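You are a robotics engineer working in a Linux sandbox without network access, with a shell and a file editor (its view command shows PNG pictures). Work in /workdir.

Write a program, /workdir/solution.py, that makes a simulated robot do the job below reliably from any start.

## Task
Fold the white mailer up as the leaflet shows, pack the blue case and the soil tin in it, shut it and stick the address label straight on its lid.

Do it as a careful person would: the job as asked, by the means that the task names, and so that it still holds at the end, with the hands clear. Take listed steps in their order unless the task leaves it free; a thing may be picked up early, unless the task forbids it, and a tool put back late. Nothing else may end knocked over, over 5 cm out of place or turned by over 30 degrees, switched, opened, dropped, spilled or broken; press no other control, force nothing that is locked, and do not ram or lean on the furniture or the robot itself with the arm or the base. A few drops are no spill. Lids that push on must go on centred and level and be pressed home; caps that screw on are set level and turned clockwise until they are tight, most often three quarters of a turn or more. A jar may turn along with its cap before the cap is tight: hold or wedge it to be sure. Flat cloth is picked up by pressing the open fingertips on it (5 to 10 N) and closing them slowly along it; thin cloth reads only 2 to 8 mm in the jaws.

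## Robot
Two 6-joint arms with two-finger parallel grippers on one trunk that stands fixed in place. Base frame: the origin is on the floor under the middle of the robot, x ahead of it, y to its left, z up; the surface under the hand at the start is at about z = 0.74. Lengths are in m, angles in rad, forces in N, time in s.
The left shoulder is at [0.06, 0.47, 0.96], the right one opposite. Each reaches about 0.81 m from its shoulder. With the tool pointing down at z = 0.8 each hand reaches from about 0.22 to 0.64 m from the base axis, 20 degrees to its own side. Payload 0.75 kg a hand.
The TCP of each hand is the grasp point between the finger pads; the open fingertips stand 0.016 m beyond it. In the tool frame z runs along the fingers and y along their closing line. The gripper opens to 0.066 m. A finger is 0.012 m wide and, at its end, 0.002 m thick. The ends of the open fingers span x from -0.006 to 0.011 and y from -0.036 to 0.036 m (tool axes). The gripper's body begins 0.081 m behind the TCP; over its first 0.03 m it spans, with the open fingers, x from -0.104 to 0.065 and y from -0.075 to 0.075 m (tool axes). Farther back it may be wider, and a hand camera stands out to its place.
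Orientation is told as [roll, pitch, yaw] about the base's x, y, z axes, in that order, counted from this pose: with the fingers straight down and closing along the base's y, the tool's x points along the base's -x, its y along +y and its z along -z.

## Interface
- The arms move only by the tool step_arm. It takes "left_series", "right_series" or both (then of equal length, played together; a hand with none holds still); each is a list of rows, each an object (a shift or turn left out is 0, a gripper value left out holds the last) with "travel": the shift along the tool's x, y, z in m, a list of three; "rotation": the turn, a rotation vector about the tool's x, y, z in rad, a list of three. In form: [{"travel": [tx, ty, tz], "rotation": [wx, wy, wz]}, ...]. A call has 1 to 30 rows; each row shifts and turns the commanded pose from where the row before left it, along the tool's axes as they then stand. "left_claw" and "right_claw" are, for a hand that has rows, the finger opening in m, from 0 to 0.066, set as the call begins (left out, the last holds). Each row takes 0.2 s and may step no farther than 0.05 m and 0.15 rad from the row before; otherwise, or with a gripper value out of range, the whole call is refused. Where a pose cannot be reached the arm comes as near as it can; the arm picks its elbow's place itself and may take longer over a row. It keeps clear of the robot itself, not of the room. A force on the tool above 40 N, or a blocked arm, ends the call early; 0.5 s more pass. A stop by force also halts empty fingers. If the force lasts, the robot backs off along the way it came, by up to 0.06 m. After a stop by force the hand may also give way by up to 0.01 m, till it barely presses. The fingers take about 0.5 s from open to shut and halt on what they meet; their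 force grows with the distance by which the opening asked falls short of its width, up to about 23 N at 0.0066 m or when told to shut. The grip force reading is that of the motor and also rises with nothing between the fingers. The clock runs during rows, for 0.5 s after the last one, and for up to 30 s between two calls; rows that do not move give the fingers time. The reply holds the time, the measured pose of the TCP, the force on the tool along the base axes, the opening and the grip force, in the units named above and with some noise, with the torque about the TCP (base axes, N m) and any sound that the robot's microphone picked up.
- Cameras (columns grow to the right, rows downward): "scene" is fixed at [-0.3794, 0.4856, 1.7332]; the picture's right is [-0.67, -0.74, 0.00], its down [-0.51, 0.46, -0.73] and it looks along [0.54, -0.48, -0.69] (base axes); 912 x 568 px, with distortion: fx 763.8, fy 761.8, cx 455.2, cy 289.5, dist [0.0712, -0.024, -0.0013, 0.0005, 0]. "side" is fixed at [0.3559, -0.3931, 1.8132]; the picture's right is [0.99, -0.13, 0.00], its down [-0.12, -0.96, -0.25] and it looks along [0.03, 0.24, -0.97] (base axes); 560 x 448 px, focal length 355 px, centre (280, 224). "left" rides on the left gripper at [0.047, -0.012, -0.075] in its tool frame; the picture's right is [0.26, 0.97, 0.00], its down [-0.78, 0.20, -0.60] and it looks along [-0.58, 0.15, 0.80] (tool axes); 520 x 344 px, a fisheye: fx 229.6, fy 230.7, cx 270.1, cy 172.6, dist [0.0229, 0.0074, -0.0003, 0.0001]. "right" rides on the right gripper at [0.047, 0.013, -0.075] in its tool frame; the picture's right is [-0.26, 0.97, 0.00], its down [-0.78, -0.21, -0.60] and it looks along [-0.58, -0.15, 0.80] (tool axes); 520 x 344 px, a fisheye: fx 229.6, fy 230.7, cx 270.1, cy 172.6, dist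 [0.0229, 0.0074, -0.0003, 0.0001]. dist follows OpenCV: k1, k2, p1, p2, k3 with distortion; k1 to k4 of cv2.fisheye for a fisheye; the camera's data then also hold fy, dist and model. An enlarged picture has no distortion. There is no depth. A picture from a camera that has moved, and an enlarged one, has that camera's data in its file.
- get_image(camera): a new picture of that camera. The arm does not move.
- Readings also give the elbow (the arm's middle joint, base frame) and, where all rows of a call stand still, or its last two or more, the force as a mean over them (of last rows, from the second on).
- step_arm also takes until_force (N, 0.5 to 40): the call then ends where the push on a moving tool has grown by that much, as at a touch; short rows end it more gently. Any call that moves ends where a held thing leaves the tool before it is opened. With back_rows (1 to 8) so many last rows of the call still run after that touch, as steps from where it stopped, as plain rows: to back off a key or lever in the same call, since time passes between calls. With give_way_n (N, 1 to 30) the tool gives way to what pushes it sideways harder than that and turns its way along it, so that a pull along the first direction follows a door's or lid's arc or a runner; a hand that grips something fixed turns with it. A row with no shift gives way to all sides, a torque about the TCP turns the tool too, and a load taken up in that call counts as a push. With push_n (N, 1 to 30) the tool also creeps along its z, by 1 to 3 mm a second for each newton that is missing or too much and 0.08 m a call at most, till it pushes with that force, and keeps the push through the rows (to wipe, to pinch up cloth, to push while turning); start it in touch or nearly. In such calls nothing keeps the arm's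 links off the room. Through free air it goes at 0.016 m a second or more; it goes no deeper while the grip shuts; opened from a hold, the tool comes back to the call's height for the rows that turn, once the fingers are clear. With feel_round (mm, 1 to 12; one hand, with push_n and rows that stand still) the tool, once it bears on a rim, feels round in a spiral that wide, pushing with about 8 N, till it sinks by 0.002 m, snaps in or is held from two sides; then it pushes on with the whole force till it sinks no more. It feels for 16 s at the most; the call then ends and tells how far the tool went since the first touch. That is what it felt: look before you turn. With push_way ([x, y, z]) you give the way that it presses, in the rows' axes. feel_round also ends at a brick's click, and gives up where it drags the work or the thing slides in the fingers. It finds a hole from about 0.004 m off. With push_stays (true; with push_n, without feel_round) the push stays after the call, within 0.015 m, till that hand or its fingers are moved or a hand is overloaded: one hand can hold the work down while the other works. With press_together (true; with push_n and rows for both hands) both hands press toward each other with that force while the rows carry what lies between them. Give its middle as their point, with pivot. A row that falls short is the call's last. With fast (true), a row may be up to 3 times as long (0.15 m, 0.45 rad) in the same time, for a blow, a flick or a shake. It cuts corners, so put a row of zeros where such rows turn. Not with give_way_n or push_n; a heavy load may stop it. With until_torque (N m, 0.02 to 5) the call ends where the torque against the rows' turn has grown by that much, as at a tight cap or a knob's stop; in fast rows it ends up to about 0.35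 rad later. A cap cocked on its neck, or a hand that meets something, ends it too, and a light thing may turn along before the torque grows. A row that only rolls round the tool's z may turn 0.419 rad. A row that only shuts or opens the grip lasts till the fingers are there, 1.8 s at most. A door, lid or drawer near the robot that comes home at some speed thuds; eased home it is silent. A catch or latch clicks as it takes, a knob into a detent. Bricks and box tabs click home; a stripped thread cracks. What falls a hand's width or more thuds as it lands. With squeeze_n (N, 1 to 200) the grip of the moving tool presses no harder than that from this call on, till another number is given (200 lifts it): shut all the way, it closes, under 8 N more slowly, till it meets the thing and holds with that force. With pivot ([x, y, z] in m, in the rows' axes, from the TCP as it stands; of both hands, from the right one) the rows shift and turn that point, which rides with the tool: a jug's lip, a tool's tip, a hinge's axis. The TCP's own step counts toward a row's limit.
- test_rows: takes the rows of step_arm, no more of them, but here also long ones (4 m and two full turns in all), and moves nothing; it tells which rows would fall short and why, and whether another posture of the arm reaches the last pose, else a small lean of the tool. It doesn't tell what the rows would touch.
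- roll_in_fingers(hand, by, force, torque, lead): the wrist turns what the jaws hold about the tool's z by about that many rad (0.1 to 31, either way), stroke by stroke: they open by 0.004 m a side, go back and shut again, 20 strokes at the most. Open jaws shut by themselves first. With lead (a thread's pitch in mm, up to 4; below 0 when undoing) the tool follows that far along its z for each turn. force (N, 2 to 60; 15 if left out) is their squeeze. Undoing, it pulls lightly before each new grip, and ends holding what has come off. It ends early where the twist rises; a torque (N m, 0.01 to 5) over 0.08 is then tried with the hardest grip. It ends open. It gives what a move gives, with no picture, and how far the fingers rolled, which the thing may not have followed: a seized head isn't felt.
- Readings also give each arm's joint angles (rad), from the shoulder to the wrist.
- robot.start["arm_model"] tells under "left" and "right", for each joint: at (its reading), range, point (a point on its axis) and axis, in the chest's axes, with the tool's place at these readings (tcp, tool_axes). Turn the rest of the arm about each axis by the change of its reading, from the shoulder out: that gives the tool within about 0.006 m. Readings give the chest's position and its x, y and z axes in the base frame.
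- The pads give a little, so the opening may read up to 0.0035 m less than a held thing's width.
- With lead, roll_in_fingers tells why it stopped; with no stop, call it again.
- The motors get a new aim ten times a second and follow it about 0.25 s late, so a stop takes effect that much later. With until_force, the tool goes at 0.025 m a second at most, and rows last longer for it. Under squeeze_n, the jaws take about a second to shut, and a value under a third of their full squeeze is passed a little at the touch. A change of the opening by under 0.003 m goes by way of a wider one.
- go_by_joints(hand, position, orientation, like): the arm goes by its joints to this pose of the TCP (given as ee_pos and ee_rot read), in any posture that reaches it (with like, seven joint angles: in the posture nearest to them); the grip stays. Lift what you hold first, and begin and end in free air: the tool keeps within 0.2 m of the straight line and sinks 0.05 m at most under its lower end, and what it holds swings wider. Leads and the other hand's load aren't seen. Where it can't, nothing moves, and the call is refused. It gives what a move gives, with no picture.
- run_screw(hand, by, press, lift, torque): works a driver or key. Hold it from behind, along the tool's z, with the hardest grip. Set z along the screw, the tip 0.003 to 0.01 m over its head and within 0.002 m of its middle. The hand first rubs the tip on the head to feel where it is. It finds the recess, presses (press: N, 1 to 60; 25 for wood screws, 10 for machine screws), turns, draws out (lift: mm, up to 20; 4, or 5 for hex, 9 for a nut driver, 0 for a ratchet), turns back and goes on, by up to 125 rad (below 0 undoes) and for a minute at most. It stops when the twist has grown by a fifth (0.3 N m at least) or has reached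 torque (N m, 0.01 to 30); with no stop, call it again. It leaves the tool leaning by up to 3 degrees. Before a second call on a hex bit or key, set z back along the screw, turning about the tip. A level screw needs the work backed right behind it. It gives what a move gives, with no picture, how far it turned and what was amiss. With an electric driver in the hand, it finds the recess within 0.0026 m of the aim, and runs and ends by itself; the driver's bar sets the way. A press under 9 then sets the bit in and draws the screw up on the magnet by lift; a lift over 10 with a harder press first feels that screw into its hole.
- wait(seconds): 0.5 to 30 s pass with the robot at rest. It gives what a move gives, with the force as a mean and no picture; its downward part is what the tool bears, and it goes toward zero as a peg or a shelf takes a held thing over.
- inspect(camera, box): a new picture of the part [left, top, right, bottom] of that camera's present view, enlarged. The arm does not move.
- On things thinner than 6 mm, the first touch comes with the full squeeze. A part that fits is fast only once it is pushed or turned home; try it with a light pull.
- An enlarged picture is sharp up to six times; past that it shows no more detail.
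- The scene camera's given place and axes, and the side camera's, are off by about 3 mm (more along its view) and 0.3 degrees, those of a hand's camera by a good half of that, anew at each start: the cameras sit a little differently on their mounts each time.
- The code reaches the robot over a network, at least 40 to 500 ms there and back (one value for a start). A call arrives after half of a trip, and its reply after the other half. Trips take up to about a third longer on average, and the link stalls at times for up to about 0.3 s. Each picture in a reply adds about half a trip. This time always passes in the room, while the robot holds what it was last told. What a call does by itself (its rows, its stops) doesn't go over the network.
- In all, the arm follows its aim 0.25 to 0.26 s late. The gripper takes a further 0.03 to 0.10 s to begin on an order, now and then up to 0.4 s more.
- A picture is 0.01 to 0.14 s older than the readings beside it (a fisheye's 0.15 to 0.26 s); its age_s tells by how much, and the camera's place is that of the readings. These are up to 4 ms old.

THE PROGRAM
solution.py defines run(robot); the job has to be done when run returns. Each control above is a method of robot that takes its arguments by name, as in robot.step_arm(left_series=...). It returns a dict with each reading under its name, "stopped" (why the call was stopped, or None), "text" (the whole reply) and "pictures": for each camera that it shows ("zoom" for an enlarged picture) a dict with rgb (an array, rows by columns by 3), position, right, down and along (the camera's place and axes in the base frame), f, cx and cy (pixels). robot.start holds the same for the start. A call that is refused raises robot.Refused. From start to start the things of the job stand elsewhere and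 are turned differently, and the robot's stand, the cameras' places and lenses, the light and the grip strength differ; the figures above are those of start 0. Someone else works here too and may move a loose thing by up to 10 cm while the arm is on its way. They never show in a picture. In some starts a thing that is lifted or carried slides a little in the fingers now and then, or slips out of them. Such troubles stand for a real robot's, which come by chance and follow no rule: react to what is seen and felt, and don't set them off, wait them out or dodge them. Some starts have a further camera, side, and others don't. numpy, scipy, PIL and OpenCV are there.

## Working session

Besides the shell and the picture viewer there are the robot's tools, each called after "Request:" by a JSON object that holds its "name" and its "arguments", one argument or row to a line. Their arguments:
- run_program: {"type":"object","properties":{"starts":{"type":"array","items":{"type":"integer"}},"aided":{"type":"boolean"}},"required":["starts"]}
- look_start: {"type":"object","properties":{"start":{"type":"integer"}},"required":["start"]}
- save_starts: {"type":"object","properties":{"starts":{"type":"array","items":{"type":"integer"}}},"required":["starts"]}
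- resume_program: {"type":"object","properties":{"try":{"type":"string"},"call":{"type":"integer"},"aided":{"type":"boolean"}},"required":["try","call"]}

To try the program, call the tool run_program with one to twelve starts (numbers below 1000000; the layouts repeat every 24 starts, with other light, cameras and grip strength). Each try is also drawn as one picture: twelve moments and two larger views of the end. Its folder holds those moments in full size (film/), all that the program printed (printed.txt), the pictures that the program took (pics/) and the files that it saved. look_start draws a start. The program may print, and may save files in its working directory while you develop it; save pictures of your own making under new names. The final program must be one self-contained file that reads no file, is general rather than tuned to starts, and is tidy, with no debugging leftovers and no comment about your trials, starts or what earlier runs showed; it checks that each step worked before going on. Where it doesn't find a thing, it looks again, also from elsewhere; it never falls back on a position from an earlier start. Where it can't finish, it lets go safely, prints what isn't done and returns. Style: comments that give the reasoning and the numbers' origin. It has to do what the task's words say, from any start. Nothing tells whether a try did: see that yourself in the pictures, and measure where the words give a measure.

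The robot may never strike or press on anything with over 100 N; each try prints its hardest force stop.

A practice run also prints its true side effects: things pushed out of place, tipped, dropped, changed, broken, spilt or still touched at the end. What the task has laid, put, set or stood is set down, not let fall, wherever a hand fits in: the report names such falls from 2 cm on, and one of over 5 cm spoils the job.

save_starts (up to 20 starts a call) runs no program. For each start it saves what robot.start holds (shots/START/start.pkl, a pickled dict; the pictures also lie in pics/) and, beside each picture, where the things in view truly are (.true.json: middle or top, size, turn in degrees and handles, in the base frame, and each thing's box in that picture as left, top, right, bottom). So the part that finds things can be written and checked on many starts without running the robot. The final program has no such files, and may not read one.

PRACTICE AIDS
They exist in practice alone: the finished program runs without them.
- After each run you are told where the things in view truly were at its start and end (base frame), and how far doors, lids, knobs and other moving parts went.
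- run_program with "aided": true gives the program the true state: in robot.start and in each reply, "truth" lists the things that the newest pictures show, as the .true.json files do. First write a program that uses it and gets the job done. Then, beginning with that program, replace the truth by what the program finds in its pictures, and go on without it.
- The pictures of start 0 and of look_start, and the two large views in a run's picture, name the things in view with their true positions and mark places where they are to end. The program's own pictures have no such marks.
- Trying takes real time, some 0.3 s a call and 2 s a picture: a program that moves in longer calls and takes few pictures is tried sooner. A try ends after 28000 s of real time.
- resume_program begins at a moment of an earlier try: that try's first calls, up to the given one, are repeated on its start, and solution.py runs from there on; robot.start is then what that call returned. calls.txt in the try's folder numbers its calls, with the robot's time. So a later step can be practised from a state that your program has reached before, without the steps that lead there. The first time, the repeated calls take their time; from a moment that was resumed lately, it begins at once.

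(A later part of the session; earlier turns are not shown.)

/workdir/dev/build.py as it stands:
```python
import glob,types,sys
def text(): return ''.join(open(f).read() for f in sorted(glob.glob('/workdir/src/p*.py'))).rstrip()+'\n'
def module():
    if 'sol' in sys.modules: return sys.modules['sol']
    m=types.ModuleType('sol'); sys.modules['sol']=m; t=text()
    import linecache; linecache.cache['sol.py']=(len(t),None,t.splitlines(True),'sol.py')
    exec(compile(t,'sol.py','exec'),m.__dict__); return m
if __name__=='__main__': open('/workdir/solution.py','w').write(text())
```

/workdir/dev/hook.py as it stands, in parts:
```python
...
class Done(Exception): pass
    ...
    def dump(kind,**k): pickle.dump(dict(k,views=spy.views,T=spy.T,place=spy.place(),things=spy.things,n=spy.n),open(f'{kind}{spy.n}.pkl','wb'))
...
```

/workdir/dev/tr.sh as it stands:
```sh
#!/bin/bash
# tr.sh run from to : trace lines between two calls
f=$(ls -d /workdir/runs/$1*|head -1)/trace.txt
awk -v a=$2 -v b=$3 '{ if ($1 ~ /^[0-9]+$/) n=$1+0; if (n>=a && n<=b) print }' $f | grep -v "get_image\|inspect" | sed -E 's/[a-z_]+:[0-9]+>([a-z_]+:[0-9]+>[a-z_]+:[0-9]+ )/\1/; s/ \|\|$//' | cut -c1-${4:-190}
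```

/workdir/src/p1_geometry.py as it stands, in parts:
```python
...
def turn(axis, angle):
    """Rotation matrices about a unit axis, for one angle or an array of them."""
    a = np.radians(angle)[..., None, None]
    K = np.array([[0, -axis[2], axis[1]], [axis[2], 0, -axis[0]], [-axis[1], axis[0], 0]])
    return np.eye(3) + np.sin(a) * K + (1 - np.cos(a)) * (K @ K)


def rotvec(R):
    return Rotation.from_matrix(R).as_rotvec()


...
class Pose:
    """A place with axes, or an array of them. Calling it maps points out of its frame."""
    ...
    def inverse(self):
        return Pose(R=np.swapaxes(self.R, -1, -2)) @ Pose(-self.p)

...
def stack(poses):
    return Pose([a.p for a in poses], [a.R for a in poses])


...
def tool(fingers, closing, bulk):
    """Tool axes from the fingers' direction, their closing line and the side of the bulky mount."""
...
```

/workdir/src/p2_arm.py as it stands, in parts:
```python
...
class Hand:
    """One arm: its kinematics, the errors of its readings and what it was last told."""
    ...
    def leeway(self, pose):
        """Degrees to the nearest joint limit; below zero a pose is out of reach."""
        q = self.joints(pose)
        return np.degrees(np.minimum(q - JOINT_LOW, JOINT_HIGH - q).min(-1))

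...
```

```bash
cd /workdir; grep -n "^==" runs/079_start12/trace.txt | tail -12; dev/tr.sh 079_start12 440 620 170 | tail -95
```

```text
373:== 320 t497 fold the left back ear
442:== 380 t579 slid to 368 -9 -104 cpu 7
468:== 402 t616 lift the front wall
485:== 415 t638 fold the front wall
510:== 436 t688 fold the front wall #2
535:== 457 t734 fold the left front ear
559:== 477 t770 fold the right front ear
612:== 523 t833 slid to 337 -9 -92 cpu 5
635:== 542 t868 roll one side wall
668:== 568 t924 roll one side wall #2
688:== 585 t954 slid to 352 5 -97 cpu 3
756:== 647 t1056 roll one side wall #3
== 523 t833 slid to 337 -9 -92 cpu 5
   way 0
524 t836 approach:972>fly:888 |l -19 50 76 e 1 0 0 F -3 -3 1 g29.7
525 t838 approach:972>fly:888 |r 132 -61 86 e 0 1 0 F 2 -1 0 g30.1
   LOOK 337 -9 -92 err [-1.3 -2.1 -0. ] agree 285/314 cpu 0.3
529 t841 approach:976>arrive:858 |r 132 -62 86 e 0 0 0 F -2 2 0 g30.1 |l -19 51 76 e 0 1 0 F 3 1 0 g29.7
530 t842 fold_front_ear:1123>press:1014 |l -21 50 14 e -1 0 0 F -2 -3 2 g29.7
531 t844 fold_front_ear:1123>press:1015 |l -22 49 5 e -2 -1 -1 F -6 -5 21 g29.7
532 t845 fold_front_ear:1124>grasp:1024 |r 134 -61 36 e 2 1 0 F 0 -1 1 g30.1 |l -22 49 5 e -2 -1 -1 F -6 -5 21 g29.7
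533 t847 fold_front_ear:1124>grasp:1025 |r 134 -60 35 e 2 2 -1 F -1 2 1 g1.8 |l -22 49 5 e -2 -1 -1 F -6 -5 22 g29.7 || FW=89
534 t854 fold_front_ear:1125 |r 54 -37 36 e 0 4 0 F 1 1 0 g1.8 |l -21 49 5 e -1 -1 -1 F -6 -4 20 g30.1 || box 338 -7 -92 rFE=150
535 t856 fold_front_ear:1125 |r 54 -37 36 e 0 4 0 F 1 0 1 g1.8 |l -21 49 5 e -1 -1 -1 F -6 -3 20 g30.1
536 t858 fold_front_ear:1126 |r 93 -15 36 e 2 5 0 F -3 2 0 g1.8 |l -21 49 5 e -1 -1 -1 F -5 -3 21 g30.1 || rFE=88
537 t860 fold_front_ear:1127 |r 93 -20 36 e 2 0 0 F -2 2 -2 g19.9 |l -21 49 5 e -1 -1 -1 F -5 -3 20 g30.1 || rFE=86 FW=85
538 t861 fold_front_ear:1129>lift:1019 |r 92 -21 89 e 0 -1 -2 F 1 -1 -1 g19.9 |l -21 50 5 e -1 0 -1 F -6 -4 21 g30.1
539 t863 fold_front_ear:1130>lift:1019 |l -19 52 104 e 0 2 -2 F 1 -1 -1 g29.7
540 t865 withdraw:931>fly:888 |r 211 -21 170 e 1 -1 0 F -2 2 0 g19.9
541 t868 withdraw:931>fly:888 |l -210 20 171 e 0 0 1 F 2 3 0 g29.7
   LOOK 337 -10 -92 err [-1.  -2.3 -0.2] rFE=88(86) agree 160/183 cpu 0.1
== 542 t868 roll one side wall
   way 0
543 t875 approach:972>fly:888 |r 30 1 90 e -2 1 2 F 3 -1 0 g0.0
544 t882 approach:972>fly:888 |l -121 95 110 e -21 -10 22 F -4 -3 0 g36.0
545 t884 approach:972>fly:888 |l -103 104 88 e -2 0 0 F -2 -2 0 g36.0
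   LOOK 337 -10 -92 err [-0.9 -1.9 -0.1] agree 336/376 cpu 0.3
549 t887 approach:976>arrive:858 |r 32 -1 88 e 0 -1 -1 F 0 0 1 g0.0 |l -101 105 88 e -1 1 0 F -3 -4 1 g36.0
550 t888 raise_back:1155>press:1014 |r 34 0 12 e 2 0 0 F 0 0 0 g0.0
551 t890 raise_back:1155>press:1015 |r 37 -2 2 e 5 -2 -1 F 11 -5 23 g0.0
552 t891 raise_back:1156>grasp:1024 |r 37 -2 2 e 5 -2 -1 F 11 -4 23 g0.0 |l -96 95 38 e -1 -2 0 F 0 0 1 g36.0
553 t893 raise_back:1156>grasp:1025 |r 37 -1 2 e 5 -1 -1 F 8 -4 23 g0.0 |l -95 95 37 e 0 -2 -1 F -2 -5 0 g1.8 || lBE=83
554 t894 raise_back:1161>crank:1150 |r 36 -1 2 e 4 -1 -1 F 10 -6 22 g0.0 |l -95 88 44 e -1 -1 -2 F 1 6 -2 g1.8 || BW=11
555 t896 raise_back:1161>crank:1150 |r 35 0 3 e 3 0 -1 F 7 -6 23 g0.0 |l -96 73 51 e -1 -1 -2 F 0 5 0 g1.8 || box 339 -5 -92 BW=29
556 t897 roll_first:1242>raise_back:1159 |r 35 -1 3 e 3 -1 -1 F 8 -7 23 g0.0 |l -96 73 51 e -1 -1 -2 F 2 7 0 g2.4
557 t900 raise_back:1161>crank:1150 |r 33 -2 3 e 1 -2 -1 F 5 -5 20 g0.0 |l -101 53 53 e -7 7 0 F 1 8 1 g2.8 || box 336 -3 -89 BW=41
558 t902 raise_back:1161>crank:1150 |r 33 -2 2 e 1 -2 -1 F 5 -7 20 g0.0 |l -98 21 40 e -3 -2 -1 F -3 0 11 g3.2 || BW=76 lBE=86
   LOOK 335 -5 -89 err [-1.2 -2.  -0.1] BW=76(76) agree 162/174 cpu 0.2
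560 t904 roll_first:1242>raise_back:1169 |r 37 -1 2 e 0 -2 -1 F 4 -8 21 g0.0 |l -95 22 32 e 0 5 -2 F -1 4 3 g2.4 || BW=87 lBE=81
   >> left hand out of reach, approached as far as the arm can: row 4 (row 4: the arm would meet the robot's body; short by 0.004 m and 0.017 rad)
   SETBACK left hand out of reach, approached as far as the arm can: row 4 (row 4: the arm would meet the robot's body; short by 0.004 m and 0.017 rad)
561 t906 back_off:1847>let_go:1233 |r 33 -1 5 e -5 0 3 F 0 -1 2 g13.6
562 t907 back_off:1847>let_go:1234 |r 53 -10 54 e 0 1 0 F -2 1 -2 g14.0
563 t909 back_off:1847>let_go:1233 |l -90 15 33 e 4 -4 1 F -2 -1 1 g16.4 || tilt15 BW=38
564 t910 back_off:1847>let_go:1234 |l -91 -12 78 e 5 -6 -2 F 2 2 -2 g16.4 || box 331 -5 -87 tilt6 FW=82
565 t917 back_off:1851>fly:888 |r 345 -12 191 e 0 0 1 F -1 1 1 g14.0
566 t923 back_off:1851>fly:888 |l -350 -3 191 e 4 -4 1 F 2 2 1 g16.4
567 t924 fly:890>take_aim:896 |l -357 0 192 e -2 -2 2 F -1 -3 -1 g16.4
   LOOK 329 -8 -87 err [-1.4 -2.8 -0.1] BW=38(38) rO=1(0) lO=-1(0) agree 98/115 cpu 0.4
== 568 t924 roll one side wall #2
569 t932 approach:972>fly:888 |r 133 -1 64 e 1 -1 0 F 2 -2 1 g19.9
570 t936 approach:972>fly:888 |l -130 3 64 e 2 3 -1 F -2 -2 1 g20.6
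   LOOK 329 -8 -87 err [-2.  -2.5 -0. ] agree 214/240 cpu 0.3
574 t938 approach:976>arrive:858 |r 133 0 65 e 0 0 0 F -2 3 -1 g19.9 |l -131 2 63 e 1 2 -1 F 3 2 -1 g20.6
575 t940 approach:976>arrive:862 |l -132 0 64 e 0 0 -1 F 2 3 -1 g20.6
576 t941 slide:1708>press:1014 |r 134 -1 12 e 1 -1 -1 F 0 1 1 g19.9 |l -134 -1 12 e -2 -1 -1 F 1 0 1 g20.6
577 t942 slide:1708>press:1015 |r 136 -2 3 e 3 -2 -2 F 4 -3 8 g19.9 |l -136 -3 4 e -3 -3 -1 F -9 -5 16 g20.3
578 t945 make_room:1738>slide:1715 |r 111 -12 3 e -1 -5 -1 F 3 0 6 g19.9 |l -145 52 4 e 1 1 0 F 1 -6 9 g20.6 || box 353 6 -97
579 t946 make_room:1738>slide:1718 |r 110 -10 3 e -4 -8 -1 F 2 -4 6 g19.9 |l -147 54 4 e -1 3 0 F 5 1 2 g20.6 || box 354 8 -97
580 t948 make_room:1738>slide:1719 |r 111 -9 63 e 1 2 0 F 1 0 -1 g19.9 |l -149 58 65 e -2 4 0 F 0 0 -2 g20.6
   LOOK 352 5 -97 err [-1.5 -2.4 -0.2] agree 255/289 cpu 0.3
584 t952 withdraw:931>fly:888 |r 211 -12 170 e 1 1 0 F -1 1 -1 g19.9
585 t954 withdraw:931>fly:888 |l -211 5 170 e -1 0 0 F 2 3 0 g20.6
== 585 t954 slid to 352 5 -97 cpu 3
   way 0
586 t961 approach:972>fly:888 |r 69 6 109 e 37 6 21 F 2 -1 1 g0.0
587 t964 approach:972>fly:888 |r 31 -1 90 e -1 -1 1 F 3 -1 1 g0.0
588 t971 approach:972>fly:888 |l -136 47 112 e -36 -1 12 F -1 -2 0 g36.4
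589 t974 approach:972>fly:888 |l -98 50 101 e 2 3 1 F -3 -3 0 g36.4
   LOOK 353 5 -97 err [-0.7 -2.6 -0.1] agree 319/381 cpu 0.4
593 t977 approach:976>arrive:858 |r 33 0 88 e 1 0 -1 F 0 -1 0 g0.0 |l -101 47 99 e 0 -1 -2 F 2 3 -2 g36.4
594 t978 approach:976>arrive:862 |l -99 49 102 e 1 1 1 F -1 0 -2 g36.4
595 t979 approach:976>arrive:862 |l -100 48 101 e 1 0 0 F 3 2 0 g36.4
596 t980 raise_back:1155>press:1014 |r 32 -1 13 e 0 -1 1 F 0 1 1 g0.0
597 t982 raise_back:1155>press:1015 |r 36 -3 3 e 4 -3 -1 F 8 -3 22 g0.0
598 t983 raise_back:1156>grasp:1024 |r 35 -3 3 e 3 -3 -1 F 9 -3 23 g0.0 |l -95 67 56 e -1 0 1 F -2 -2 1 g36.4
599 t985 raise_back:1156>grasp:1025 |r 35 -3 3 e 3 -3 -1 F 8 -3 21 g0.0 |l -95 68 56 e 0 2 1 F -2 -3 1 g1.8 || lBE=83
600 t986 roll_first:1242>raise_back:1159 |r 35 -2 2 e 3 -2 -1 F 8 -3 22 g0.0 |l -95 69 56 e 0 2 1 F 1 1 6 g2.4
601 t988 raise_back:1161>crank:1150 |r 35 -2 2 e 3 -2 -1 F 7 -6 21 g0.0 |l -94 43 54 e 0 -3 0 F 0 4 1 g2.4 || BW=61
602 t991 raise_back:1161>crank:1150 |r 34 -2 2 e 2 -2 -1 F 8 -7 23 g0.0 |l -95 20 39 e 0 -4 -2 F -1 2 6 g2.4 || BW=88
   LOOK 353 5 -97 err [-1.1 -2.9 -0.3] BW=87(88) agree 134/147 cpu 0.2
604 t993 roll_first:1242>raise_back:1171 |r 35 -2 2 e 2 -2 -1 F 6 -6 22 g0.0 |l -94 20 39 e 0 -4 -3 F -2 -1 4 g1.8
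605 t996 roll_first:1242>raise_back:1173 |r 163 -14 84 e 1 1 1 F -3 1 -1 g0.0 |l -94 20 39 e 0 -3 -2 F -3 0 5 g1.8
606 t997 roll_first:1242>raise_back:1175 |l -86 19 39 e 0 -4 -3 F -2 -1 6 g1.8 || lBE=95
607 t999 approach:972>fly:888 |r 197 -13 86 e -1 0 1 F 0 0 -2 g49.3 |l -86 19 39 e 0 -4 -3 F -2 -3 7 g1.8
   LOOK 354 6 -97 err [-0.7 -2.3 -0.2] agree 194/224 cpu 0.2
610 t1001 approach:976>arrive:858 |r 198 -14 85 e 1 -1 0 F 2 -1 0 g49.3 |l -85 18 39 e 1 -4 -3 F -3 -2 7 g1.8
611 t1003 roll:1198>press:1014 |r 199 -16 14 e 2 -3 0 F -1 0 0 g49.3 |l -85 18 39 e 1 -4 -3 F -1 -2 7 g1.8
612 t1004 roll:1198>press:1015 |r 198 -13 7 e 0 0 1 F 1 -1 0 g49.3 |l -85 18 39 e 1 -4 -3 F -2 -1 7 g1.8
613 t1007 roll_first:1243>roll:1199 |r 156 -13 53 e 4 1 -2 F 3 -1 0 g50.0 |l -86 19 39 e -1 -3 -3 F -3 -2 8 g1.8 || box 356 10 -97 rR=14 rO=3 rI=48
614 t1009 roll_first:1243>roll:1200 |r 72 -13 103 e 1 1 0 F 5 0 1 g49.7 |l -86 19 39 e -1 -3 -3 F -2 -1 8 g1.8 || rR=12 rO=62 rI=51
615 t1012 roll_first:1243>roll:1201 |r 31 -12 82 e -3 2 3 F 3 -2 3 g31.5 |l -86 19 39 e 0 -3 -3 F -3 -2 8 g1.8 || rO=89 rI=67 rFE=89
616 t1015 roll_first:1243>roll:1202 |r 184 -12 147 e 0 1 0 F -2 2 0 g31.8 |l -86 19 39 e 0 -3 -3 F -2 -1 8 g1.8 || rI=34
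617 t1016 roll_first:1243>roll:1203 |r 189 -12 69 e 2 0 -1 F -1 1 2 g65.8 |l -86 19 39 e 0 -3 -3 F -2 -2 7 g1.8 || rR=1 rO=44
618 t1019 roll_first:1243>roll:1204 |r 83 -10 64 e 1 1 1 F 5 -2 3 g65.5 |l -86 19 39 e 0 -3 -3 F -2 -2 8 g1.8 || rR=12 rO=90 rI=66 rBE=90
619 t1020 roll_first:1243>roll:1206 |r 75 -11 53 e 0 1 2 F 4 -1 3 g57.4 |l -86 19 39 e 0 -3 -3 F -1 -2 8 g1.8 || rI=84
620 t1022 roll_first:1243>roll:1206 |r 74 -11 44 e -1 2 3 F 3 -1 2 g51.4 |l -86 20 39 e 0 -3 -3 F -2 -2 8 g1.8 || rI=101
```

```bash
cd /workdir; dev/tr.sh 079_start12 620 660 200 | cut -c1-210; for r in 054 055 056 057 058 059; do echo == $r; cat runs/${r}_start14/printed.txt | cut -c1-220 | tail -32; done
```

```text
620 t1022 roll_first:1243>roll:1206 |r 74 -11 44 e -1 2 3 F 3 -1 2 g51.4 |l -86 20 39 e 0 -3 -3 F -2 -2 8 g1.8 || rI=101
621 t1023 roll_first:1243>roll:1206 |r 76 -12 34 e -2 1 2 F 3 -1 3 g43.7 |l -86 20 39 e 0 -3 -3 F -1 -1 8 g1.8 || rO=88 rI=120
622 t1024 roll_first:1243>roll:1206 |r 76 -13 22 e -3 -1 2 F 2 -1 2 g37.8 |l -85 19 39 e 0 -3 -3 F -1 -1 7 g1.8 || rR=10 rO=90 rI=133
623 t1025 roll_first:1243>roll:1206 |r 78 -13 13 e -4 0 3 F -3 0 4 g32.5 |l -86 19 38 e 0 -3 -3 F -1 -2 8 g1.8 || rR=18
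624 t1027 roll_first:1243>roll:1207 |r 89 -12 8 e 1 1 -3 F -4 2 0 g8.0 |l -86 20 38 e 0 -2 -3 F -1 -1 6 g1.8 || rR=57 rI=122
625 t1028 roll_first:1243>roll:1210 |r 89 -13 9 e 1 0 -2 F 0 -1 0 g8.8 |l -86 20 38 e 0 -2 -3 F -2 -1 8 g1.8
626 t1031 roll_first:1243>roll:1211 |r 89 -14 2 e 0 -2 -5 F -6 2 10 g8.8 |l -86 20 38 e 0 -2 -3 F -1 0 7 g1.8 || rR=61 rI=119
627 t1032 roll_first:1243>roll:1212 |r 88 -14 8 e -1 -1 -2 F -1 0 -3 g14.0 |l -85 19 38 e 1 -3 -3 F -1 -1 7 g1.8 || rR=55
628 t1034 roll_first:1243>roll:1213 |r 89 -14 8 e 0 -1 -1 F -4 1 -2 g22.4 |l -85 19 38 e 1 -3 -3 F -1 -1 7 g1.8 || rR=52
629 t1035 roll_first:1243>roll:1214 |r 89 -13 70 e 0 0 -3 F 0 -1 -1 g22.0 |l -84 19 38 e 1 -3 -3 F 0 1 4 g1.8 || box 358 5 -96 tilt1 rR=33 rO=75 rI=75 rBE=88
630 t1036 roll_first:1243>roll:1217 |r 88 -13 71 e 0 0 1 F -3 2 0 g2.1 |l -84 19 38 e 1 -3 -3 F 0 0 6 g1.8 || rO=55 rFE=86 rBE=86
631 t1038 roll_first:1243>roll:1218 |r 87 -14 62 e -1 -2 1 F -1 1 14 g2.4 |l -84 19 38 e 1 -3 -4 F 0 1 6 g1.8 || rR=35 rI=83 rFE=94
632 t1040 roll_first:1243>roll:1219 |r 88 -13 73 e 0 0 -2 F 0 0 -2 g2.1 |l -84 19 38 e 1 -3 -4 F 0 -1 7 g1.8 || rR=33 rO=52 rI=75 rFE=86
633 t1041 roll_first:1243>roll:1217 |r 88 -27 69 e 0 -1 -1 F -3 1 -2 g2.1 |l -84 19 38 e 2 -3 -4 F 0 -1 6 g1.8 || rI=78 BW=89
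634 t1043 roll_first:1243>roll:1218 |r 86 -29 61 e -2 -4 1 F 0 -1 21 g2.4 |l -84 19 38 e 1 -3 -4 F 1 0 6 g1.8 || rR=36 rO=54 rI=84 rFE=96 FW=84
635 t1044 roll_first:1243>roll:1219 |r 89 -25 74 e 1 1 -2 F -1 0 -2 g2.1 |l -84 19 38 e 2 -4 -4 F 0 -1 7 g1.8 || rR=33 rO=51 rI=75 rFE=86
636 t1046 roll_first:1243>roll:1217 |r 88 19 71 e 0 -2 -1 F 0 0 1 g2.1 |l -84 19 38 e 2 -4 -4 F -1 0 6 g1.8 || rI=78
637 t1048 roll_first:1243>roll:1218 |r 86 17 62 e -2 -4 0 F -3 0 18 g2.1 |l -84 19 38 e 1 -3 -4 F 0 0 6 g1.8 || box 359 5 -95 rR=36 rO=54 rI=84 rFE=96 lBE=93
638 t1049 roll_first:1243>roll:1219 |r 89 20 75 e 1 -1 -3 F 0 -1 0 g2.1 |l -84 19 38 e 1 -4 -4 F -1 -1 7 g1.8 || rR=34 rO=49 rI=76 rFE=86
639 t1050 roll_first:1244>let_go:1233 |l -89 21 40 e -3 -1 -1 F 3 1 -2 g28.0 || BW=55 lBE=89
640 t1052 roll_first:1244>let_go:1234 |l -85 -7 94 e -1 -1 -1 F 2 1 -2 g28.0 || rI=74
641 t1054 withdraw:931>fly:888 |r 209 20 169 e -1 0 -1 F -1 2 -1 g2.1 || rI=72 BW=46
642 t1056 withdraw:931>fly:888 |l -211 -6 172 e -1 0 2 F 1 2 -1 g28.0
   LOOK 362 3 -94 err [ 4.4 -2.   1.7] BW=99(46?) rO=66(50) lO=1(1?) agree 182/374 cpu 3.2 WRONG
== 647 t1056 roll one side wall #3
END calls 647 t 1056 pics 210 rR=32 rO=50 rI=72 rFE=86 rBE=85 FW=85 BW=46 lBE=89 lI=9 lFE=86
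== 054
125 t283.5 gripped | l [-96 96 37] e[-1 -2 -2] F[0 0 0] g1.8 || box[-1 0 1]-91 LBE=85 RFE=85 FW=82 RBE=87
126 t284.5 crank | l [-95 89 44] e[0 1 -1] F[1 6 0] g2.1 | r [33 -1 5] e[2 0 1] F[9 -8 23] g0.0 || box[-1 0 1]-91 LBE=85 RFE=85 FW=82 BW=11 RBE=87 LFE=85
127 t286.0 crank | l [-95 75 52] e[0 1 0] F[1 6 1] g1.8 | r [33 -1 5] e[2 0 1] F[4 -7 28] g0.0 || box[-1 0 1]-91 LBE=84 RFE=85 FW=82 RBE=87 BW=29 LFE=85
128 t287.2 soft | l [-95 74 52] e[0 1 0] F[2 7 -1] g2.3 || box[-1 0 1]-91 LBE=84 RFE=85 FW=82 RBE=87 BW=29 LFE=85
129 t289.1 crank | l [-96 50 53] e[-2 4 0] F[2 8 2] g2.3 | r [32 -1 5] e[2 -1 0] F[2 -6 23] g0.0 || box[-1 0 1]-90 LBE=83 RFE=85 FW=82 RBE=87 LFE=85 BW=50 LIW=8
  !! hands 10 table 62
130 t290.9 crank | l [-95 23 39] e[-1 0 -1] F[-2 2 7] g2.6 | r [32 -1 5] e[2 0 0] F[3 -6 24] g0.0 || box[-1 0 1]-90 LBE=84 LFE=85 RFE=85 FW=82 RBE=87 BW=81 LIW=8
  !! hands 11 table 63
131 t292.1 trim | l [-95 17 32] e[0 -2 -3] F[-1 1 7] g2.6 || box[-1 0 1]-90 LBE=85 LFE=85 RFE=85 FW=82 RBE=87 BW=89 LIW=8
  !! hands 11 table 63
132 t293.2 trim | l [-95 17 32] e[-1 -3 -6] F[0 2 2] g2.3 || box[-1 0 1]-90 LBE=84 LFE=85 RFE=85 FW=82 RBE=87 BW=89 LIW=8
  !! hands 11 table 63
133 t294.2 trim | l [-96 18 33] e[-1 -5 -7] F[-1 2 -3] g2.3 || box[-1 0 1]-90 LBE=84 LFE=85 RFE=85 FW=82 RBE=87 BW=88 LIW=8
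  !! hands 11 table 63
134 t295.5 firm | l [-96 18 33] e[-1 -5 -6] F[-2 -1 -4] g1.8 || box[-1 0 1]-90 LBE=84 LFE=85 RFE=85 FW=82 RBE=87 BW=88 LIW=8
  !! hands 8 table 72
135 t297.6 alone | l [-94 19 34] e[0 -4 -6] F[-1 0 0] g1.8 | r [163 -14 79] e[2 2 -2] F[-1 2 -2] g0.0 || box[0 0 2]-91 LBE=84 LFE=85 RIW=11 RFE=85 LIW=8
136 t299.0 twisted | l [-86 18 33] e[1 -5 -6] F[-3 -2 6] g1.8 | r [163 -15 79] e[3 1 -2] F[-2 2 -2] g0.0 || box[0 -1 1]-91 LBE=95 LFE=85 RIW=11 RFE=85 BW=88
139 t304.6 r1 | r [184 -16 50] e[6 2 -1] F[3 0 -2] g50.2 || box[0 0 1]-91 LBE=96 RIW=32 LFE=85 RWT=13 ROW=13 RFE=85 RBE=87 BW=88
140 t307.0 r2 | r [99 -15 99] e[3 3 0] F[4 -1 2] g49.9 || box[0 0 1]-91 LBE=96 RIW=26 LFE=85 RWT=8 RFE=86 ROW=75 BW=88
141 t309.9 r3 | r [53 -14 73] e[3 4 0] F[4 -2 2] g32.2 || box[-1 0 1]-91 LBE=96 RIW=34 LFE=85 RWT=45 RFE=90 ROW=90 FW=82
142 t312.1 r4 | r [201 -18 142] e[1 0 1] F[-2 2 -1] g32.0 || box[-1 0 1]-91 LBE=97 LFE=85 BW=88 RIW=16 LIW=8 FW=82
145 t316.5 v1 | r [52 -14 75] e[2 4 0] F[3 -2 2] g65.8 || box[-1 0 1]-92 RWT=45 LBE=97 RIW=31 ROW=90 LFE=85 RFE=90 RBE=90
146 t317.9 v | r [47 -12 64] e[1 6 3] F[2 -1 3] g58.0 || box[-1 0 1]-92 RWT=57 RIW=35 LBE=97 ROW=90 RFE=90 LFE=85 RBE=90
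147 t319.4 v | r [48 -13 50] e[0 5 4] F[2 -1 2] g52.0 || box[-1 0 1]-92 RWT=71 RIW=39 LBE=97 RFE=90 ROW=90 LFE=85 RBE=90 FW=82
148 t320.9 v | r [54 -14 37] e[-2 4 3] F[2 -1 2] g42.1 || box[-1 0 1]-92 RIW=48 RWT=83 RFE=89 LBE=97 ROW=88 LFE=85 RBE=89 FW=83
  !! hands 11 table 80
149 t322.6 v | r [64 -15 28] e[-3 3 3] F[1 -2 1] g30.4 || box[-1 0 1]-92 RIW=56 RFE=89 ROW=88 RWT=92 LBE=97 LFE=85 RBE=89 FW=85
150 t324.2 v | r [73 -15 28] e[-5 3 6] F[-5 2 2] g19.5 || box[-2 1 1]-92 RFE=89 RIW=69 ROW=89 RWT=93 LBE=97 LFE=85 RBE=89 FW=85
151 t325.8 squeezed | r [84 -15 28] e[-5 3 6] F[-2 0 10] g18.2 || box[-2 1 1]-92 RFE=89 RIW=74 ROW=89 RWT=90 LBE=97 LFE=85 RBE=89 FW=85
== 055
  !! hands 8 table 80
149 t322.8 v | r [56 -17 23] e[-3 1 3] F[2 -1 3] g36.4 || box[0 0 1]-92 RFE=91 RIW=56 ROW=89 LBE=97 RWT=89 LFE=85 RBE=90 FW=84
  !! hands 9 table 80
150 t324.5 v | r [65 -17 10] e[0 1 -1] F[-1 -1 4] g32.2 || box[-2 1 1]-92 RFE=90 RIW=66 ROW=89 LBE=97 RWT=95 LFE=85 RBE=89 FW=85
  !! hands 11 table 80
151 t326.2 squeezed | r [88 -15  9] e[3 3 -3] F[-2 3 -1] g8.3 || box[-2 2 2]-92 RFE=90 ROW=90 RIW=109 LBE=97 RWT=71 LFE=85 RBE=90 BW=88
152 t327.9 squeezed | r [91 -17  9] e[1 1 -4] F[-4 3 -2] g8.3 || box[0 1 2]-91 RFE=90 ROW=90 RIW=109 LBE=96 RWT=71 LFE=85 RBE=90 BW=88
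== 056
153 t329.4 soft | r [91 -17  9] e[2 1 -4] F[-2 3 -2] g8.8 || box[1 0 2]-92 ROW=90 RIW=109 LBE=96 RWT=72 LFE=85 RBE=90 FW=85 BW=88
154 t330.8 softer | r [91 -17  9] e[2 1 -4] F[-4 3 -2] g9.1 || box[1 0 2]-92 ROW=90 RIW=108 LBE=96 RWT=72 LFE=85 RBE=90 FW=85 BW=88
155 t332.8 open | r [91 -19 10] e[1 -1 -4] F[-3 3 0] g12.2 || box[2 -1 1]-92 ROW=90 RIW=107 LBE=96 RWT=70 LFE=85 RBE=90 FW=84 BW=88
156 t334.3 shut | r [91 -19 11] e[2 -1 -3] F[1 0 -1] g8.6 || box[1 -1 2]-92 ROW=90 RIW=108 LBE=96 RWT=72 LFE=85 RBE=90 FW=84 BW=88
157 t335.7 open | r [91 -19 10] e[2 -1 -3] F[-3 3 -1] g15.6 || box[1 -1 1]-91 ROW=90 RIW=106 LBE=96 RWT=73 LFE=85 RBE=90 FW=84 BW=88
[0.99, 0.679, 0.0, 1.578, -0.562, 0.735, -1.58]
left_elbow: [0.1891, 0.2739, 1.1562]
right_ee_pos: [0.3672, -0.0929, 0.766]
right_ee_rot: [0.04, 0.115, -3.084]
right_wrist_force: [2.7, 3.2, -1.2]
right_mean force: [2.29, 2.98, -1.68]
right_torque: [-0.01, 0.04, -0.05]
right_finger_gap: 0.0156
right_grip_force: 0.1
right_joint angles: [0.934, 0.71, 0.0, 1.524, -0.15, 0.871, -2.168]
right_elbow: [0.2029, -0.276, 1.1491]
right joints allow a turn about the tool's z of: [5.236, -0.873]
chest position: [-0.0001, -0.0001, 0.9601]
chest axes: [[1.0, 0.0, 0.0001], [0.0, 1.0, 0.0], [-0.0001, 0.0, 1.0]]
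== 057
159 t338.2 over | r [91 -19 67] e[3 -1 -4] F[-2 2 0] g3.1 || box[0 0 1]-91 LBE=96 RWT=73 LFE=85 RIW=106 ROW=90 RBE=90 BW=88
   >> heard: click, click
160 t340.0 press | r [89 -20 62] e[1 -2 0] F[1 -1 13] g2.9 || box[0 0 1]-91 LBE=96 RWT=81 LFE=85 RIW=98 ROW=90 RBE=90 BW=88
161 t341.2 press | r [89 -20 62] e[1 -2 0] F[1 -2 18] g3.4 || box[0 0 1]-91 LBE=96 RWT=81 LFE=85 RIW=98 ROW=90 RBE=90 BW=88
162 t342.4 press | r [88 -20 62] e[0 -2 0] F[5 -4 23] g3.6 || box[0 0 1]-91 LBE=96 RWT=81 LFE=85 RIW=98 ROW=90 RBE=90 BW=88
163 t343.4 up | r [90 -16 73] e[2 2 -3] F[-1 0 -1] g3.1 || box[0 0 1]-91 LBE=96 RWT=81 LFE=85 RIW=98 ROW=90 RBE=90 BW=88
166 t347.4 free | l [-84 -4 90] e[2 0 -3] F[3 2 -1] g29.9 | r [173 -22 119] e[3 -2 -1] F[-2 1 -1] g3.1 || box[0 0 1]-91 LFE=85 LBE=86 RWT=81 FW=84 ROW=90 BW=84
167 t348.8 free | l [-168 -18 130] e[2 2 0] F[2 1 -1] g29.9 | r [173 -22 119] e[3 -2 -1] F[-1 1 -1] g3.1 || box[0 0 1]-91 RWT=81 ROW=90 LFE=85 RIW=98 LIW=8 RBE=90 LBE=86
== 058
170 t353.5 holds | r [92 -18 37] e[2 0 -2] F[-2 4 8] g8.6 || box[2 1 2]-92 RWT=81 RIW=100 ROW=90 RBE=90 FW=84 BW=84 LFE=85 LIW=8
173 t359.6 r1 | l [-182 -14  49] e[-4 4 -1] F[-2 0 -1] g50.2 || box[0 0 1]-92 RWT=81 RIW=100 ROW=90 LIW=41 LWT=13 RBE=90 LOW=8 LFE=85 LBE=86 FW=84
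174 t362.1 r2 | l [-99 -16 98] e[-3 2 1] F[-4 -2 0] g50.2 || box[0 0 1]-92 RWT=81 RIW=100 ROW=90 LIW=38 RBE=90 LWT=10 LFE=86 LOW=70 FW=84 LBE=86
175 t364.9 r3 | l [-52 -15 74] e[-2 3 2] F[-4 -2 3] g32.2 || box[1 0 1]-92 RWT=81 RIW=100 ROW=90 LIW=46 LWT=34 RBE=90 LFE=91 LOW=90 FW=84 LBE=91
176 t367.3 r4 | l [-200 -19 141] e[0 -1 1] F[2 4 -1] g32.0 || box[1 0 1]-92 RWT=81 RIW=100 ROW=90 RBE=90 LIW=22 FW=84 BW=84 LWT=14
178 t371.4 v1 | l [-50 -16 74] e[0 2 0] F[-5 -3 3] g65.8 || box[1 0 1]-92 LWT=34 RWT=81 LIW=45 RIW=100 ROW=90 LOW=90 LFE=90 RBE=90 LBE=90 FW=84
179 t372.6 v | l [-46 -14 63] e[0 4 3] F[-4 -2 3] g58.0 || box[1 0 1]-92 LWT=46 RWT=81 LIW=49 RIW=100 ROW=90 LFE=90 LOW=90 RBE=90 LBE=90 FW=84
180 t373.6 v | l [-46 -15 49] e[2 3 3] F[-3 -2 3] g52.0 || box[1 0 1]-92 LWT=61 RWT=81 LIW=51 RIW=100 ROW=90 LFE=90 LOW=90 LBE=90 RBE=90 FW=84
181 t375.0 v | l [-51 -16 35] e[4 2 3] F[-3 -3 2] g44.2 || box[1 0 1]-92 LIW=52 RWT=81 LWT=78 LFE=89 RIW=100 ROW=90 LOW=89 LBE=89 RBE=90 FW=84 BW=84
182 t376.3 v | l [-56 -16 22] e[3 2 2] F[-2 -1 1] g40.8 || box[1 0 1]-92 LIW=62 LFE=90 RWT=81 LOW=90 RIW=100 ROW=90 LWT=82 LBE=90 RBE=90 FW=84 BW=84
STOP stopped in row 2 (left hand): the held thing left the tool; the commanded pose is now the measured one
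184 t378.5 v | l [-63 -18 11] e[2 0 1] F[2 1 1] g32.0 || box[0 0 2]-92 LFE=90 LIW=74 RWT=81 LOW=90 RIW=100 ROW=90 LWT=83 LBE=90 RBE=90 FW=84
185 t379.9 squeezed | l [-88 -16 11] e[-1 2 -1] F[4 3 -1] g8.3 || box[3 2 2]-92 LFE=90 LOW=90 LIW=111 RWT=80 RIW=100 ROW=90 LWT=69 LBE=90 RBE=90 FW=84
189 t385.6 press | l [-86 -18 63] e[2 0 2] F[2 -1 14] g2.9 || box[0 0 2]-92 RWT=78 RIW=103 LIW=67 ROW=90 LFE=93 LWT=51 RBE=90 LOW=54 LBE=94 FW=84
193 t391.1 done | l [-170 -18 130] e[0 2 0] F[3 2 -1] g2.6 | r [169 -13 134] e[1 5 6] F[-2 2 0] g28.6 || box[0 0 1]-92 LWT=45 LIW=58 RWT=77 LOW=51 LFE=85 ROW=90 RIW=102 LBE=86 RBE=90
== 059
186 t381.0 soft | l [-91 -19 11] e[-2 2 -1] F[3 3 0] g8.6 || box[-1 -1 2]-92 LFE=90 LOW=90 LIW=111 RWT=80 RIW=100 ROW=90 LWT=69 LBE=90 RBE=90 FW=84
187 t382.0 wipe | l [-91 -19 10] e[-2 2 1] F[0 1 10] g8.8 || box[-1 -1 2]-92 LFE=90 LOW=90 LIW=110 RWT=80 RIW=100 ROW=90 LWT=70 LBE=90 RBE=90 FW=84
188 t383.3 wipe | l [-91 -21  3] e[-2 0 -5] F[1 3 12] g8.8 || box[-1 -1 1]-92 LFE=90 RWT=80 LOW=90 LIW=104 RIW=100 ROW=90 LWT=77 LBE=90 RBE=90 FW=84
189 t384.5 wipe | l [-91 -21  3] e[-2 0 -3] F[1 2 20] g8.8 || box[-1 -1 2]-92 LFE=90 RWT=80 LOW=90 LIW=103 RIW=100 ROW=90 LWT=77 LBE=90 RBE=90 FW=84
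190 t385.7 open | l [-93 -23  4] e[-3 -3 -4] F[0 0 -2] g13.8 || box[-1 -1 2]-92 LFE=90 RWT=80 LOW=90 LIW=102 RIW=100 ROW=90 LWT=77 LBE=90 RBE=90 FW=84
191 t386.9 open | l [-92 -23  4] e[-3 -2 -4] F[0 0 -1] g21.8 || box[-1 -1 2]-92 LFE=90 RWT=80 LOW=90 LIW=102 RIW=100 ROW=90 LWT=77 LBE=90 RBE=90 FW=84
```

```bash
cd /workdir; grep -n "^==" runs/079_start8/trace.txt | cut -d: -f2 | tr '\n' ';' | cut -c1-1500; echo; n=$(grep "== .* roll one side wall$" runs/079_start8/trace.txt | awk '{print $2}'); dev/tr.sh 079_start8 $n 999 190 | grep -v "fly:" | head -75
```

```text
== 41 t68 lift the right back ear;== 55 t95 lift the right side wall;== 67 t110 lift the left back ear;== 100 t151 slid to 296 -109 -91 cpu 4;== 114 t173 lift the left side wall;== 146 t212 slid to 353 -79 -71 cpu 5;== 158 t229 fold the right back ear;== 178 t257 fold the left back ear;== 198 t284 lift the front wall;== 210 t302 fold the front wall;== 233 t350 fold the left front ear;== 264 t384 slid to 344 -42 -99 cpu 4;== 285 t416 fold the right front ear;== 305 t449 roll one side wall;== 339 t505 roll one side wall #2;== 365 t549 roll one side wall #3;

   LOOK 343 -41 -100 err [ 8.1  1.1 -0. ] rFE=85(86) agree 169/220 cpu 0.1
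== 305 t449 roll one side wall
   way 0
   LOOK 344 -41 -100 err [ 8.9  0.4 -0. ] agree 306/360 cpu 0.3
312 t466 approach:976>arrive:858 |r 31 0 88 e -1 0 0 F 0 0 2 g0.0 |l -101 104 89 e -1 0 1 F -4 -4 0 g35.8
313 t468 raise_back:1155>press:1014 |r 35 0 9 e 3 0 -2 F 0 -1 1 g0.0
314 t469 raise_back:1155>press:1015 |r 36 -1 5 e 4 -1 1 F 12 -4 27 g0.0
315 t470 raise_back:1156>grasp:1024 |r 36 0 5 e 4 0 1 F 12 -3 28 g0.0 |l -96 94 30 e -2 -3 -8 F -2 -2 1 g35.8
316 t471 raise_back:1156>grasp:1025 |r 35 0 5 e 3 0 2 F 9 -3 25 g0.0 |l -97 94 28 e -2 -4 -10 F 4 6 -2 g1.8 || box 335 -40 -100 lBE=84
317 t472 raise_back:1161>crank:1150 |r 33 0 5 e 1 0 1 F 9 -7 26 g0.0 |l -99 86 35 e -4 -3 -11 F 2 9 -6 g1.8 || box 335 -39 -99 BW=11
318 t474 raise_back:1161>crank:1150 |r 32 -1 5 e 0 -1 2 F 8 -4 24 g0.0 |l -99 73 43 e -5 -1 -10 F 2 7 -6 g1.8 || BW=29
319 t475 roll_first:1242>raise_back:1159 |r 32 -1 5 e 0 -1 2 F 9 -6 24 g0.0 |l -99 72 43 e -5 -1 -10 F 2 7 -6 g2.2
320 t478 raise_back:1161>crank:1150 |r 29 -4 5 e -3 -4 1 F 2 -6 24 g0.0 |l -106 54 45 e -12 8 -9 F 0 9 -3 g3.2 || box 329 -34 -94 BW=37
321 t480 raise_back:1161>crank:1150 |r 29 -4 5 e -3 -4 1 F 4 -7 23 g0.0 |l -103 39 45 e -9 15 4 F -4 4 17 g3.8 || lBE=87 BW=54
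   LOOK 339 -33 -95 err [10.3  1.1 -0.8] BW=55(54) agree 115/146 cpu 0.3 WRONG
323 t483 roll_first:1242>raise_back:1169 |r 33 7 5 e -5 -5 2 F 1 -8 22 g0.0 |l -101 22 31 e -7 5 -3 F 3 7 -2 g2.6 || box 325 -31 -89 lBE=81 BW=88
   LOOK 332 -30 -89 err [ 7.5  0.6 -0.2] BW=89(88) agree 122/138 cpu 0.2
325 t484 roll_first:1242>raise_back:1171 |r 37 1 5 e -6 -5 2 F 4 -8 22 g0.0 |l -95 26 31 e -6 5 -3 F 0 6 0 g2.0 || rFE=86
326 t486 roll_first:1242>raise_back:1173 |r 172 -9 83 e -1 0 -1 F -3 1 -2 g0.0 |l -88 16 31 e 2 -5 -3 F 2 3 0 g1.8 || box 317 -41 -88 lBE=78
327 t488 roll_first:1242>raise_back:1175 |l -74 21 31 e 8 -1 -4 F -4 -2 9 g1.8 || box 320 -45 -90 lBE=92
   LOOK 328 -45 -90 err [ 8.5 -0.  -0. ] agree 175/214 cpu 0.3
   SETBACK the mailer has moved
331 t491 back_off:1847>let_go:1233 |l -81 30 30 e 7 5 0 F -4 -1 0 g16.0 || tilt18 lFE=92 lBE=86 BW=43
332 t492 back_off:1847>let_go:1234 |l -86 0 77 e 1 1 -2 F 3 0 -1 g16.0 || box 314 -52 -83 tilt28 lFE=83 FW=77
   LOOK 314 -53 -82 err [-9.7 -1.   0.1] BW=-0(42?) rO=5(0) lO=8(0) agree 510/794 cpu 3.4 WRONG
== 339 t505 roll one side wall #2
   way 1
   LOOK 324 -52 -82 FAILED err [ 8.3  1.2 -0.3] agree 191/1318 cpu 3.0 WRONG
353 t527 approach:976>arrive:858 |r 102 102 83 e 1 -3 -5 F -2 4 -1 g35.8 |l -31 -1 86 e 1 -1 -3 F 4 2 -2 g0.0 || box 313 -53 -82 tilt30
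354 t528 approach:976>arrive:862 |r 101 104 86 e 0 -1 -2 F 0 -1 -1 g35.8 |l -33 1 88 e -1 1 -1 F 4 1 -2 g0.0 || tilt31
355 t529 approach:976>arrive:862 |r 101 105 88 e 0 0 0 F 0 1 -1 g35.8 |l -33 0 88 e -1 0 0 F 4 2 -3 g0.0 || tilt31
356 t530 raise_back:1155>press:1014 |l -34 -3 10 e -2 -3 -2 F -4 0 9 g0.0 || box 305 -54 -82
357 t531 raise_back:1155>press:1015 |l -34 -3 9 e -2 -3 5 F -8 -1 15 g0.0
   >> left hand out of reach, approached as far as the arm can: row 1 (row 1: the arm would meet the robot's body; short by 0.014 m and 0.017 rad)
   SETBACK left hand out of reach, approached as far as the arm can: row 1 (row 1: the arm would meet the robot's body; short by 0.014 m and 0.017 rad)
358 t532 back_off:1847>let_go:1233 |r 101 105 89 e 0 0 0 F 0 1 -2 g49.8
359 t534 back_off:1847>let_go:1234 |r 107 114 143 e -1 1 0 F 0 0 -1 g49.8
360 t535 back_off:1847>let_go:1233 |l -32 1 9 e 2 4 1 F -3 -1 1 g14.0
361 t536 back_off:1847>let_go:1234 |l -49 -12 55 e 1 0 -6 F 4 2 -2 g14.0
   LOOK 312 -54 -82 err [ 7.6  0.8 -0. ] BW=41(41) rO=1(0) lO=-1(-0) agree 176/199 cpu 0.3
== 365 t549 roll one side wall #3
END calls 365 t 549 pics 118 lFE=83 rI=11 FW=77 lI=10 rBE=88 rFE=86 lBE=86 BW=41
```

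```bash
cd /workdir
grep -h -A12 "test_rows" dev/*.py | head -30; cat > solution.py <<'E'
import sys,pickle,re; sys.path.insert(0,'/workdir/dev')
import build; S=build.module()
import numpy as np
from sol import *
def run(robot):
    out=[]; rng=np.random.default_rng(1)
    hands={s:Hand(robot.start,s) for s in SIDES}
    for k in range(260):
        s=rng.choice(SIDES); h=hands[s]
        R=turn(Y,-rng.uniform(-15,50))@turn(X,s*rng.uniform(-10,35))@turn(Z,rng.choice([0,0,0,90,-90,180])+rng.uniform(-20,20))@tool(-Z,Y,-X)
        y=-s*rng.uniform(-60,330); z=rng.choice([3,3,40,40,75,120])
        P=[Pose((x,y,z),R) for x in np.arange(430,430-29*8,-8)]
        if h.leeway(stack(P[:16])).min()<0: continue
        st=[(a@Pose(-TIP)).inverse()@b@Pose(-TIP) for a,b in zip([h.told]+P,P)]
        try: r=robot.test_rows(**{h.name+'_series':[dict(travel=list(a.p/1e3),rotation=list(rotvec(a.R))) for a in st]})['text']
        except robot.Refused as e: r='REF '+str(e)
        out.append((s,R,y,z,r))
    pickle.dump(out,open('body.pkl','wb')); print(len(out)); print(out[0][-1][:600]); print(out[1][-1][:600])
E
```

```text
(no output)
```

Request:
{"name": "run_program", "arguments": {
  "starts": [14]
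}}

```text
start 14: the program ran to its end; ended at 24 s after 190 calls; force stops 0; side effects: none; picture: runs/080_start14/film.png
truly, at the start (base frame, m): white mailer middle [0.324, 0.005, 0.741], turned -89.0 degrees; blue case middle [0.468, -0.297, 0.757], turned 19.0 degrees; white mailer inside top [0.328, 0.005, 0.743], turned -89.0 degrees; soil tin middle [0.494, -0.37, 0.757], turned 19.0 degrees; address label middle [0.312, 0.359, 0.815], turned -76.0 degrees; white mailer left outer wall middle [0.322, 0.127, 0.741], turned to -0.0 degrees (shut 90.0, open 0.0); white mailer left back ear middle [0.409, 0.122, 0.741], turned to 0.0 degrees (shut 90.0, open 0.0); white mailer back wall middle [0.412, 0.006, 0.741], turned to -0.0 degrees (shut 90.0, open 0.0); white mailer left wall top middle [0.322, 0.16, 0.741], turned to 0.0 degrees (shut 90.0, open 0.0); white mailer left front ear middle [0.235, 0.12, 0.741], turned to -0.0 degrees (shut 90.0, open 0.0); white mailer front wall middle [0.236, 0.003, 0.741], turned to 0.0 degrees (shut 90.0, open 0.0); white mailer left inner wall middle [0.321, 0.191, 0.741], turned to 0.0 degrees (shut 90.0, open 0.0); white mailer left lid wing middle [0.498, 0.111, 0.741], turned to 0.0 degrees (shut 90.0, open 0.0); white mailer lid middle [0.498, 0.007, 0.741], turned to -0.0 degrees (shut 90.0, open 0.0); white mailer right outer wall middle [0.325, -0.118, 0.741], turned to -0.0 degrees (shut 90.0, open 0.0); white mailer right back ear middle [0.412, -0.11, 0.741], turned to 0.0 degrees (shut 90.0, open 0.0)
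truly, at the end (base frame, m): white mailer middle [0.324, 0.005, 0.741], turned -89.0 degrees; blue case middle [0.468, -0.297, 0.757], turned 19.0 degrees; white mailer inside top [0.328, 0.005, 0.743], turned -89.0 degrees; soil tin middle [0.494, -0.37, 0.757], turned 19.0 degrees; address label middle [0.312, 0.359, 0.815], turned -76.0 degrees; white mailer left outer wall middle [0.322, 0.127, 0.741], turned to -0.0 degrees (shut 90.0, open 0.0); white mailer left back ear middle [0.409, 0.122, 0.741], turned to 0.0 degrees (shut 90.0, open 0.0); white mailer back wall middle [0.412, 0.006, 0.741], turned to -0.0 degrees (shut 90.0, open 0.0); white mailer left wall top middle [0.322, 0.16, 0.741], turned to 0.0 degrees (shut 90.0, open 0.0); white mailer left front ear middle [0.235, 0.12, 0.741], turned to -0.0 degrees (shut 90.0, open 0.0); white mailer front wall middle [0.236, 0.003, 0.741], turned to 0.0 degrees (shut 90.0, open 0.0); white mailer left inner wall middle [0.321, 0.191, 0.741], turned to 0.0 degrees (shut 90.0, open 0.0); white mailer left lid wing middle [0.498, 0.111, 0.741], turned to 0.0 degrees (shut 90.0, open 0.0); white mailer lid middle [0.498, 0.007, 0.741], turned to -0.0 degrees (shut 90.0, open 0.0); white mailer right outer wall middle [0.325, -0.118, 0.741], turned to -0.0 degrees (shut 90.0, open 0.0); white mailer right back ear middle [0.412, -0.11, 0.741], turned to 0.0 degrees (shut 90.0, open 0.0)
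truly, parts that move: white mailer left outer wall turns from 90 (shut) to 0 (open) degrees: -0 at the start, -0 to -0 on the way, -0 at the end; white mailer left back ear turns from 90 (shut) to 0 (open) degrees: 0 at the start, 0 to 0 on the way, 0 at the end; white mailer back wall turns from 90 (shut) to 0 (open) degrees: -0 at the start, -0 to -0 on the way, -0 at the end; white mailer left wall top turns from 90 (shut) to 0 (open) degrees: 0 at the start, 0 to 0 on the way, 0 at the end; white mailer left front ear turns from 90 (shut) to 0 (open) degrees: -0 at the start, -0 to -0 on the way, -0 at the end; white mailer front wall turns from 90 (shut) to 0 (open) degrees: 0 at the start, 0 to 0 on the way, 0 at the end; white mailer left inner wall turns from 90 (shut) to 0 (open) degrees: 0 at the start, 0 to 0 on the way, 0 at the end; white mailer left lid wing turns from 90 (shut) to 0 (open) degrees: 0 at the start, 0 to 0 on the way, 0 at the end
190
right hand would fall short: row 1, 2, 3, 4, 5, 6, 7, 8, 9, 10, 11, 12, 13, 14, 15, 16, 17, 18, 19, 20, 21, 22, 23, 24, 25, 26, 27, 28, 29 (row 1: joint 6 at its end (1 is at the shoulder); short by 0.05 m and 0.332 rad; no clear posture reaches the last pose from here)
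every row is in reach
```

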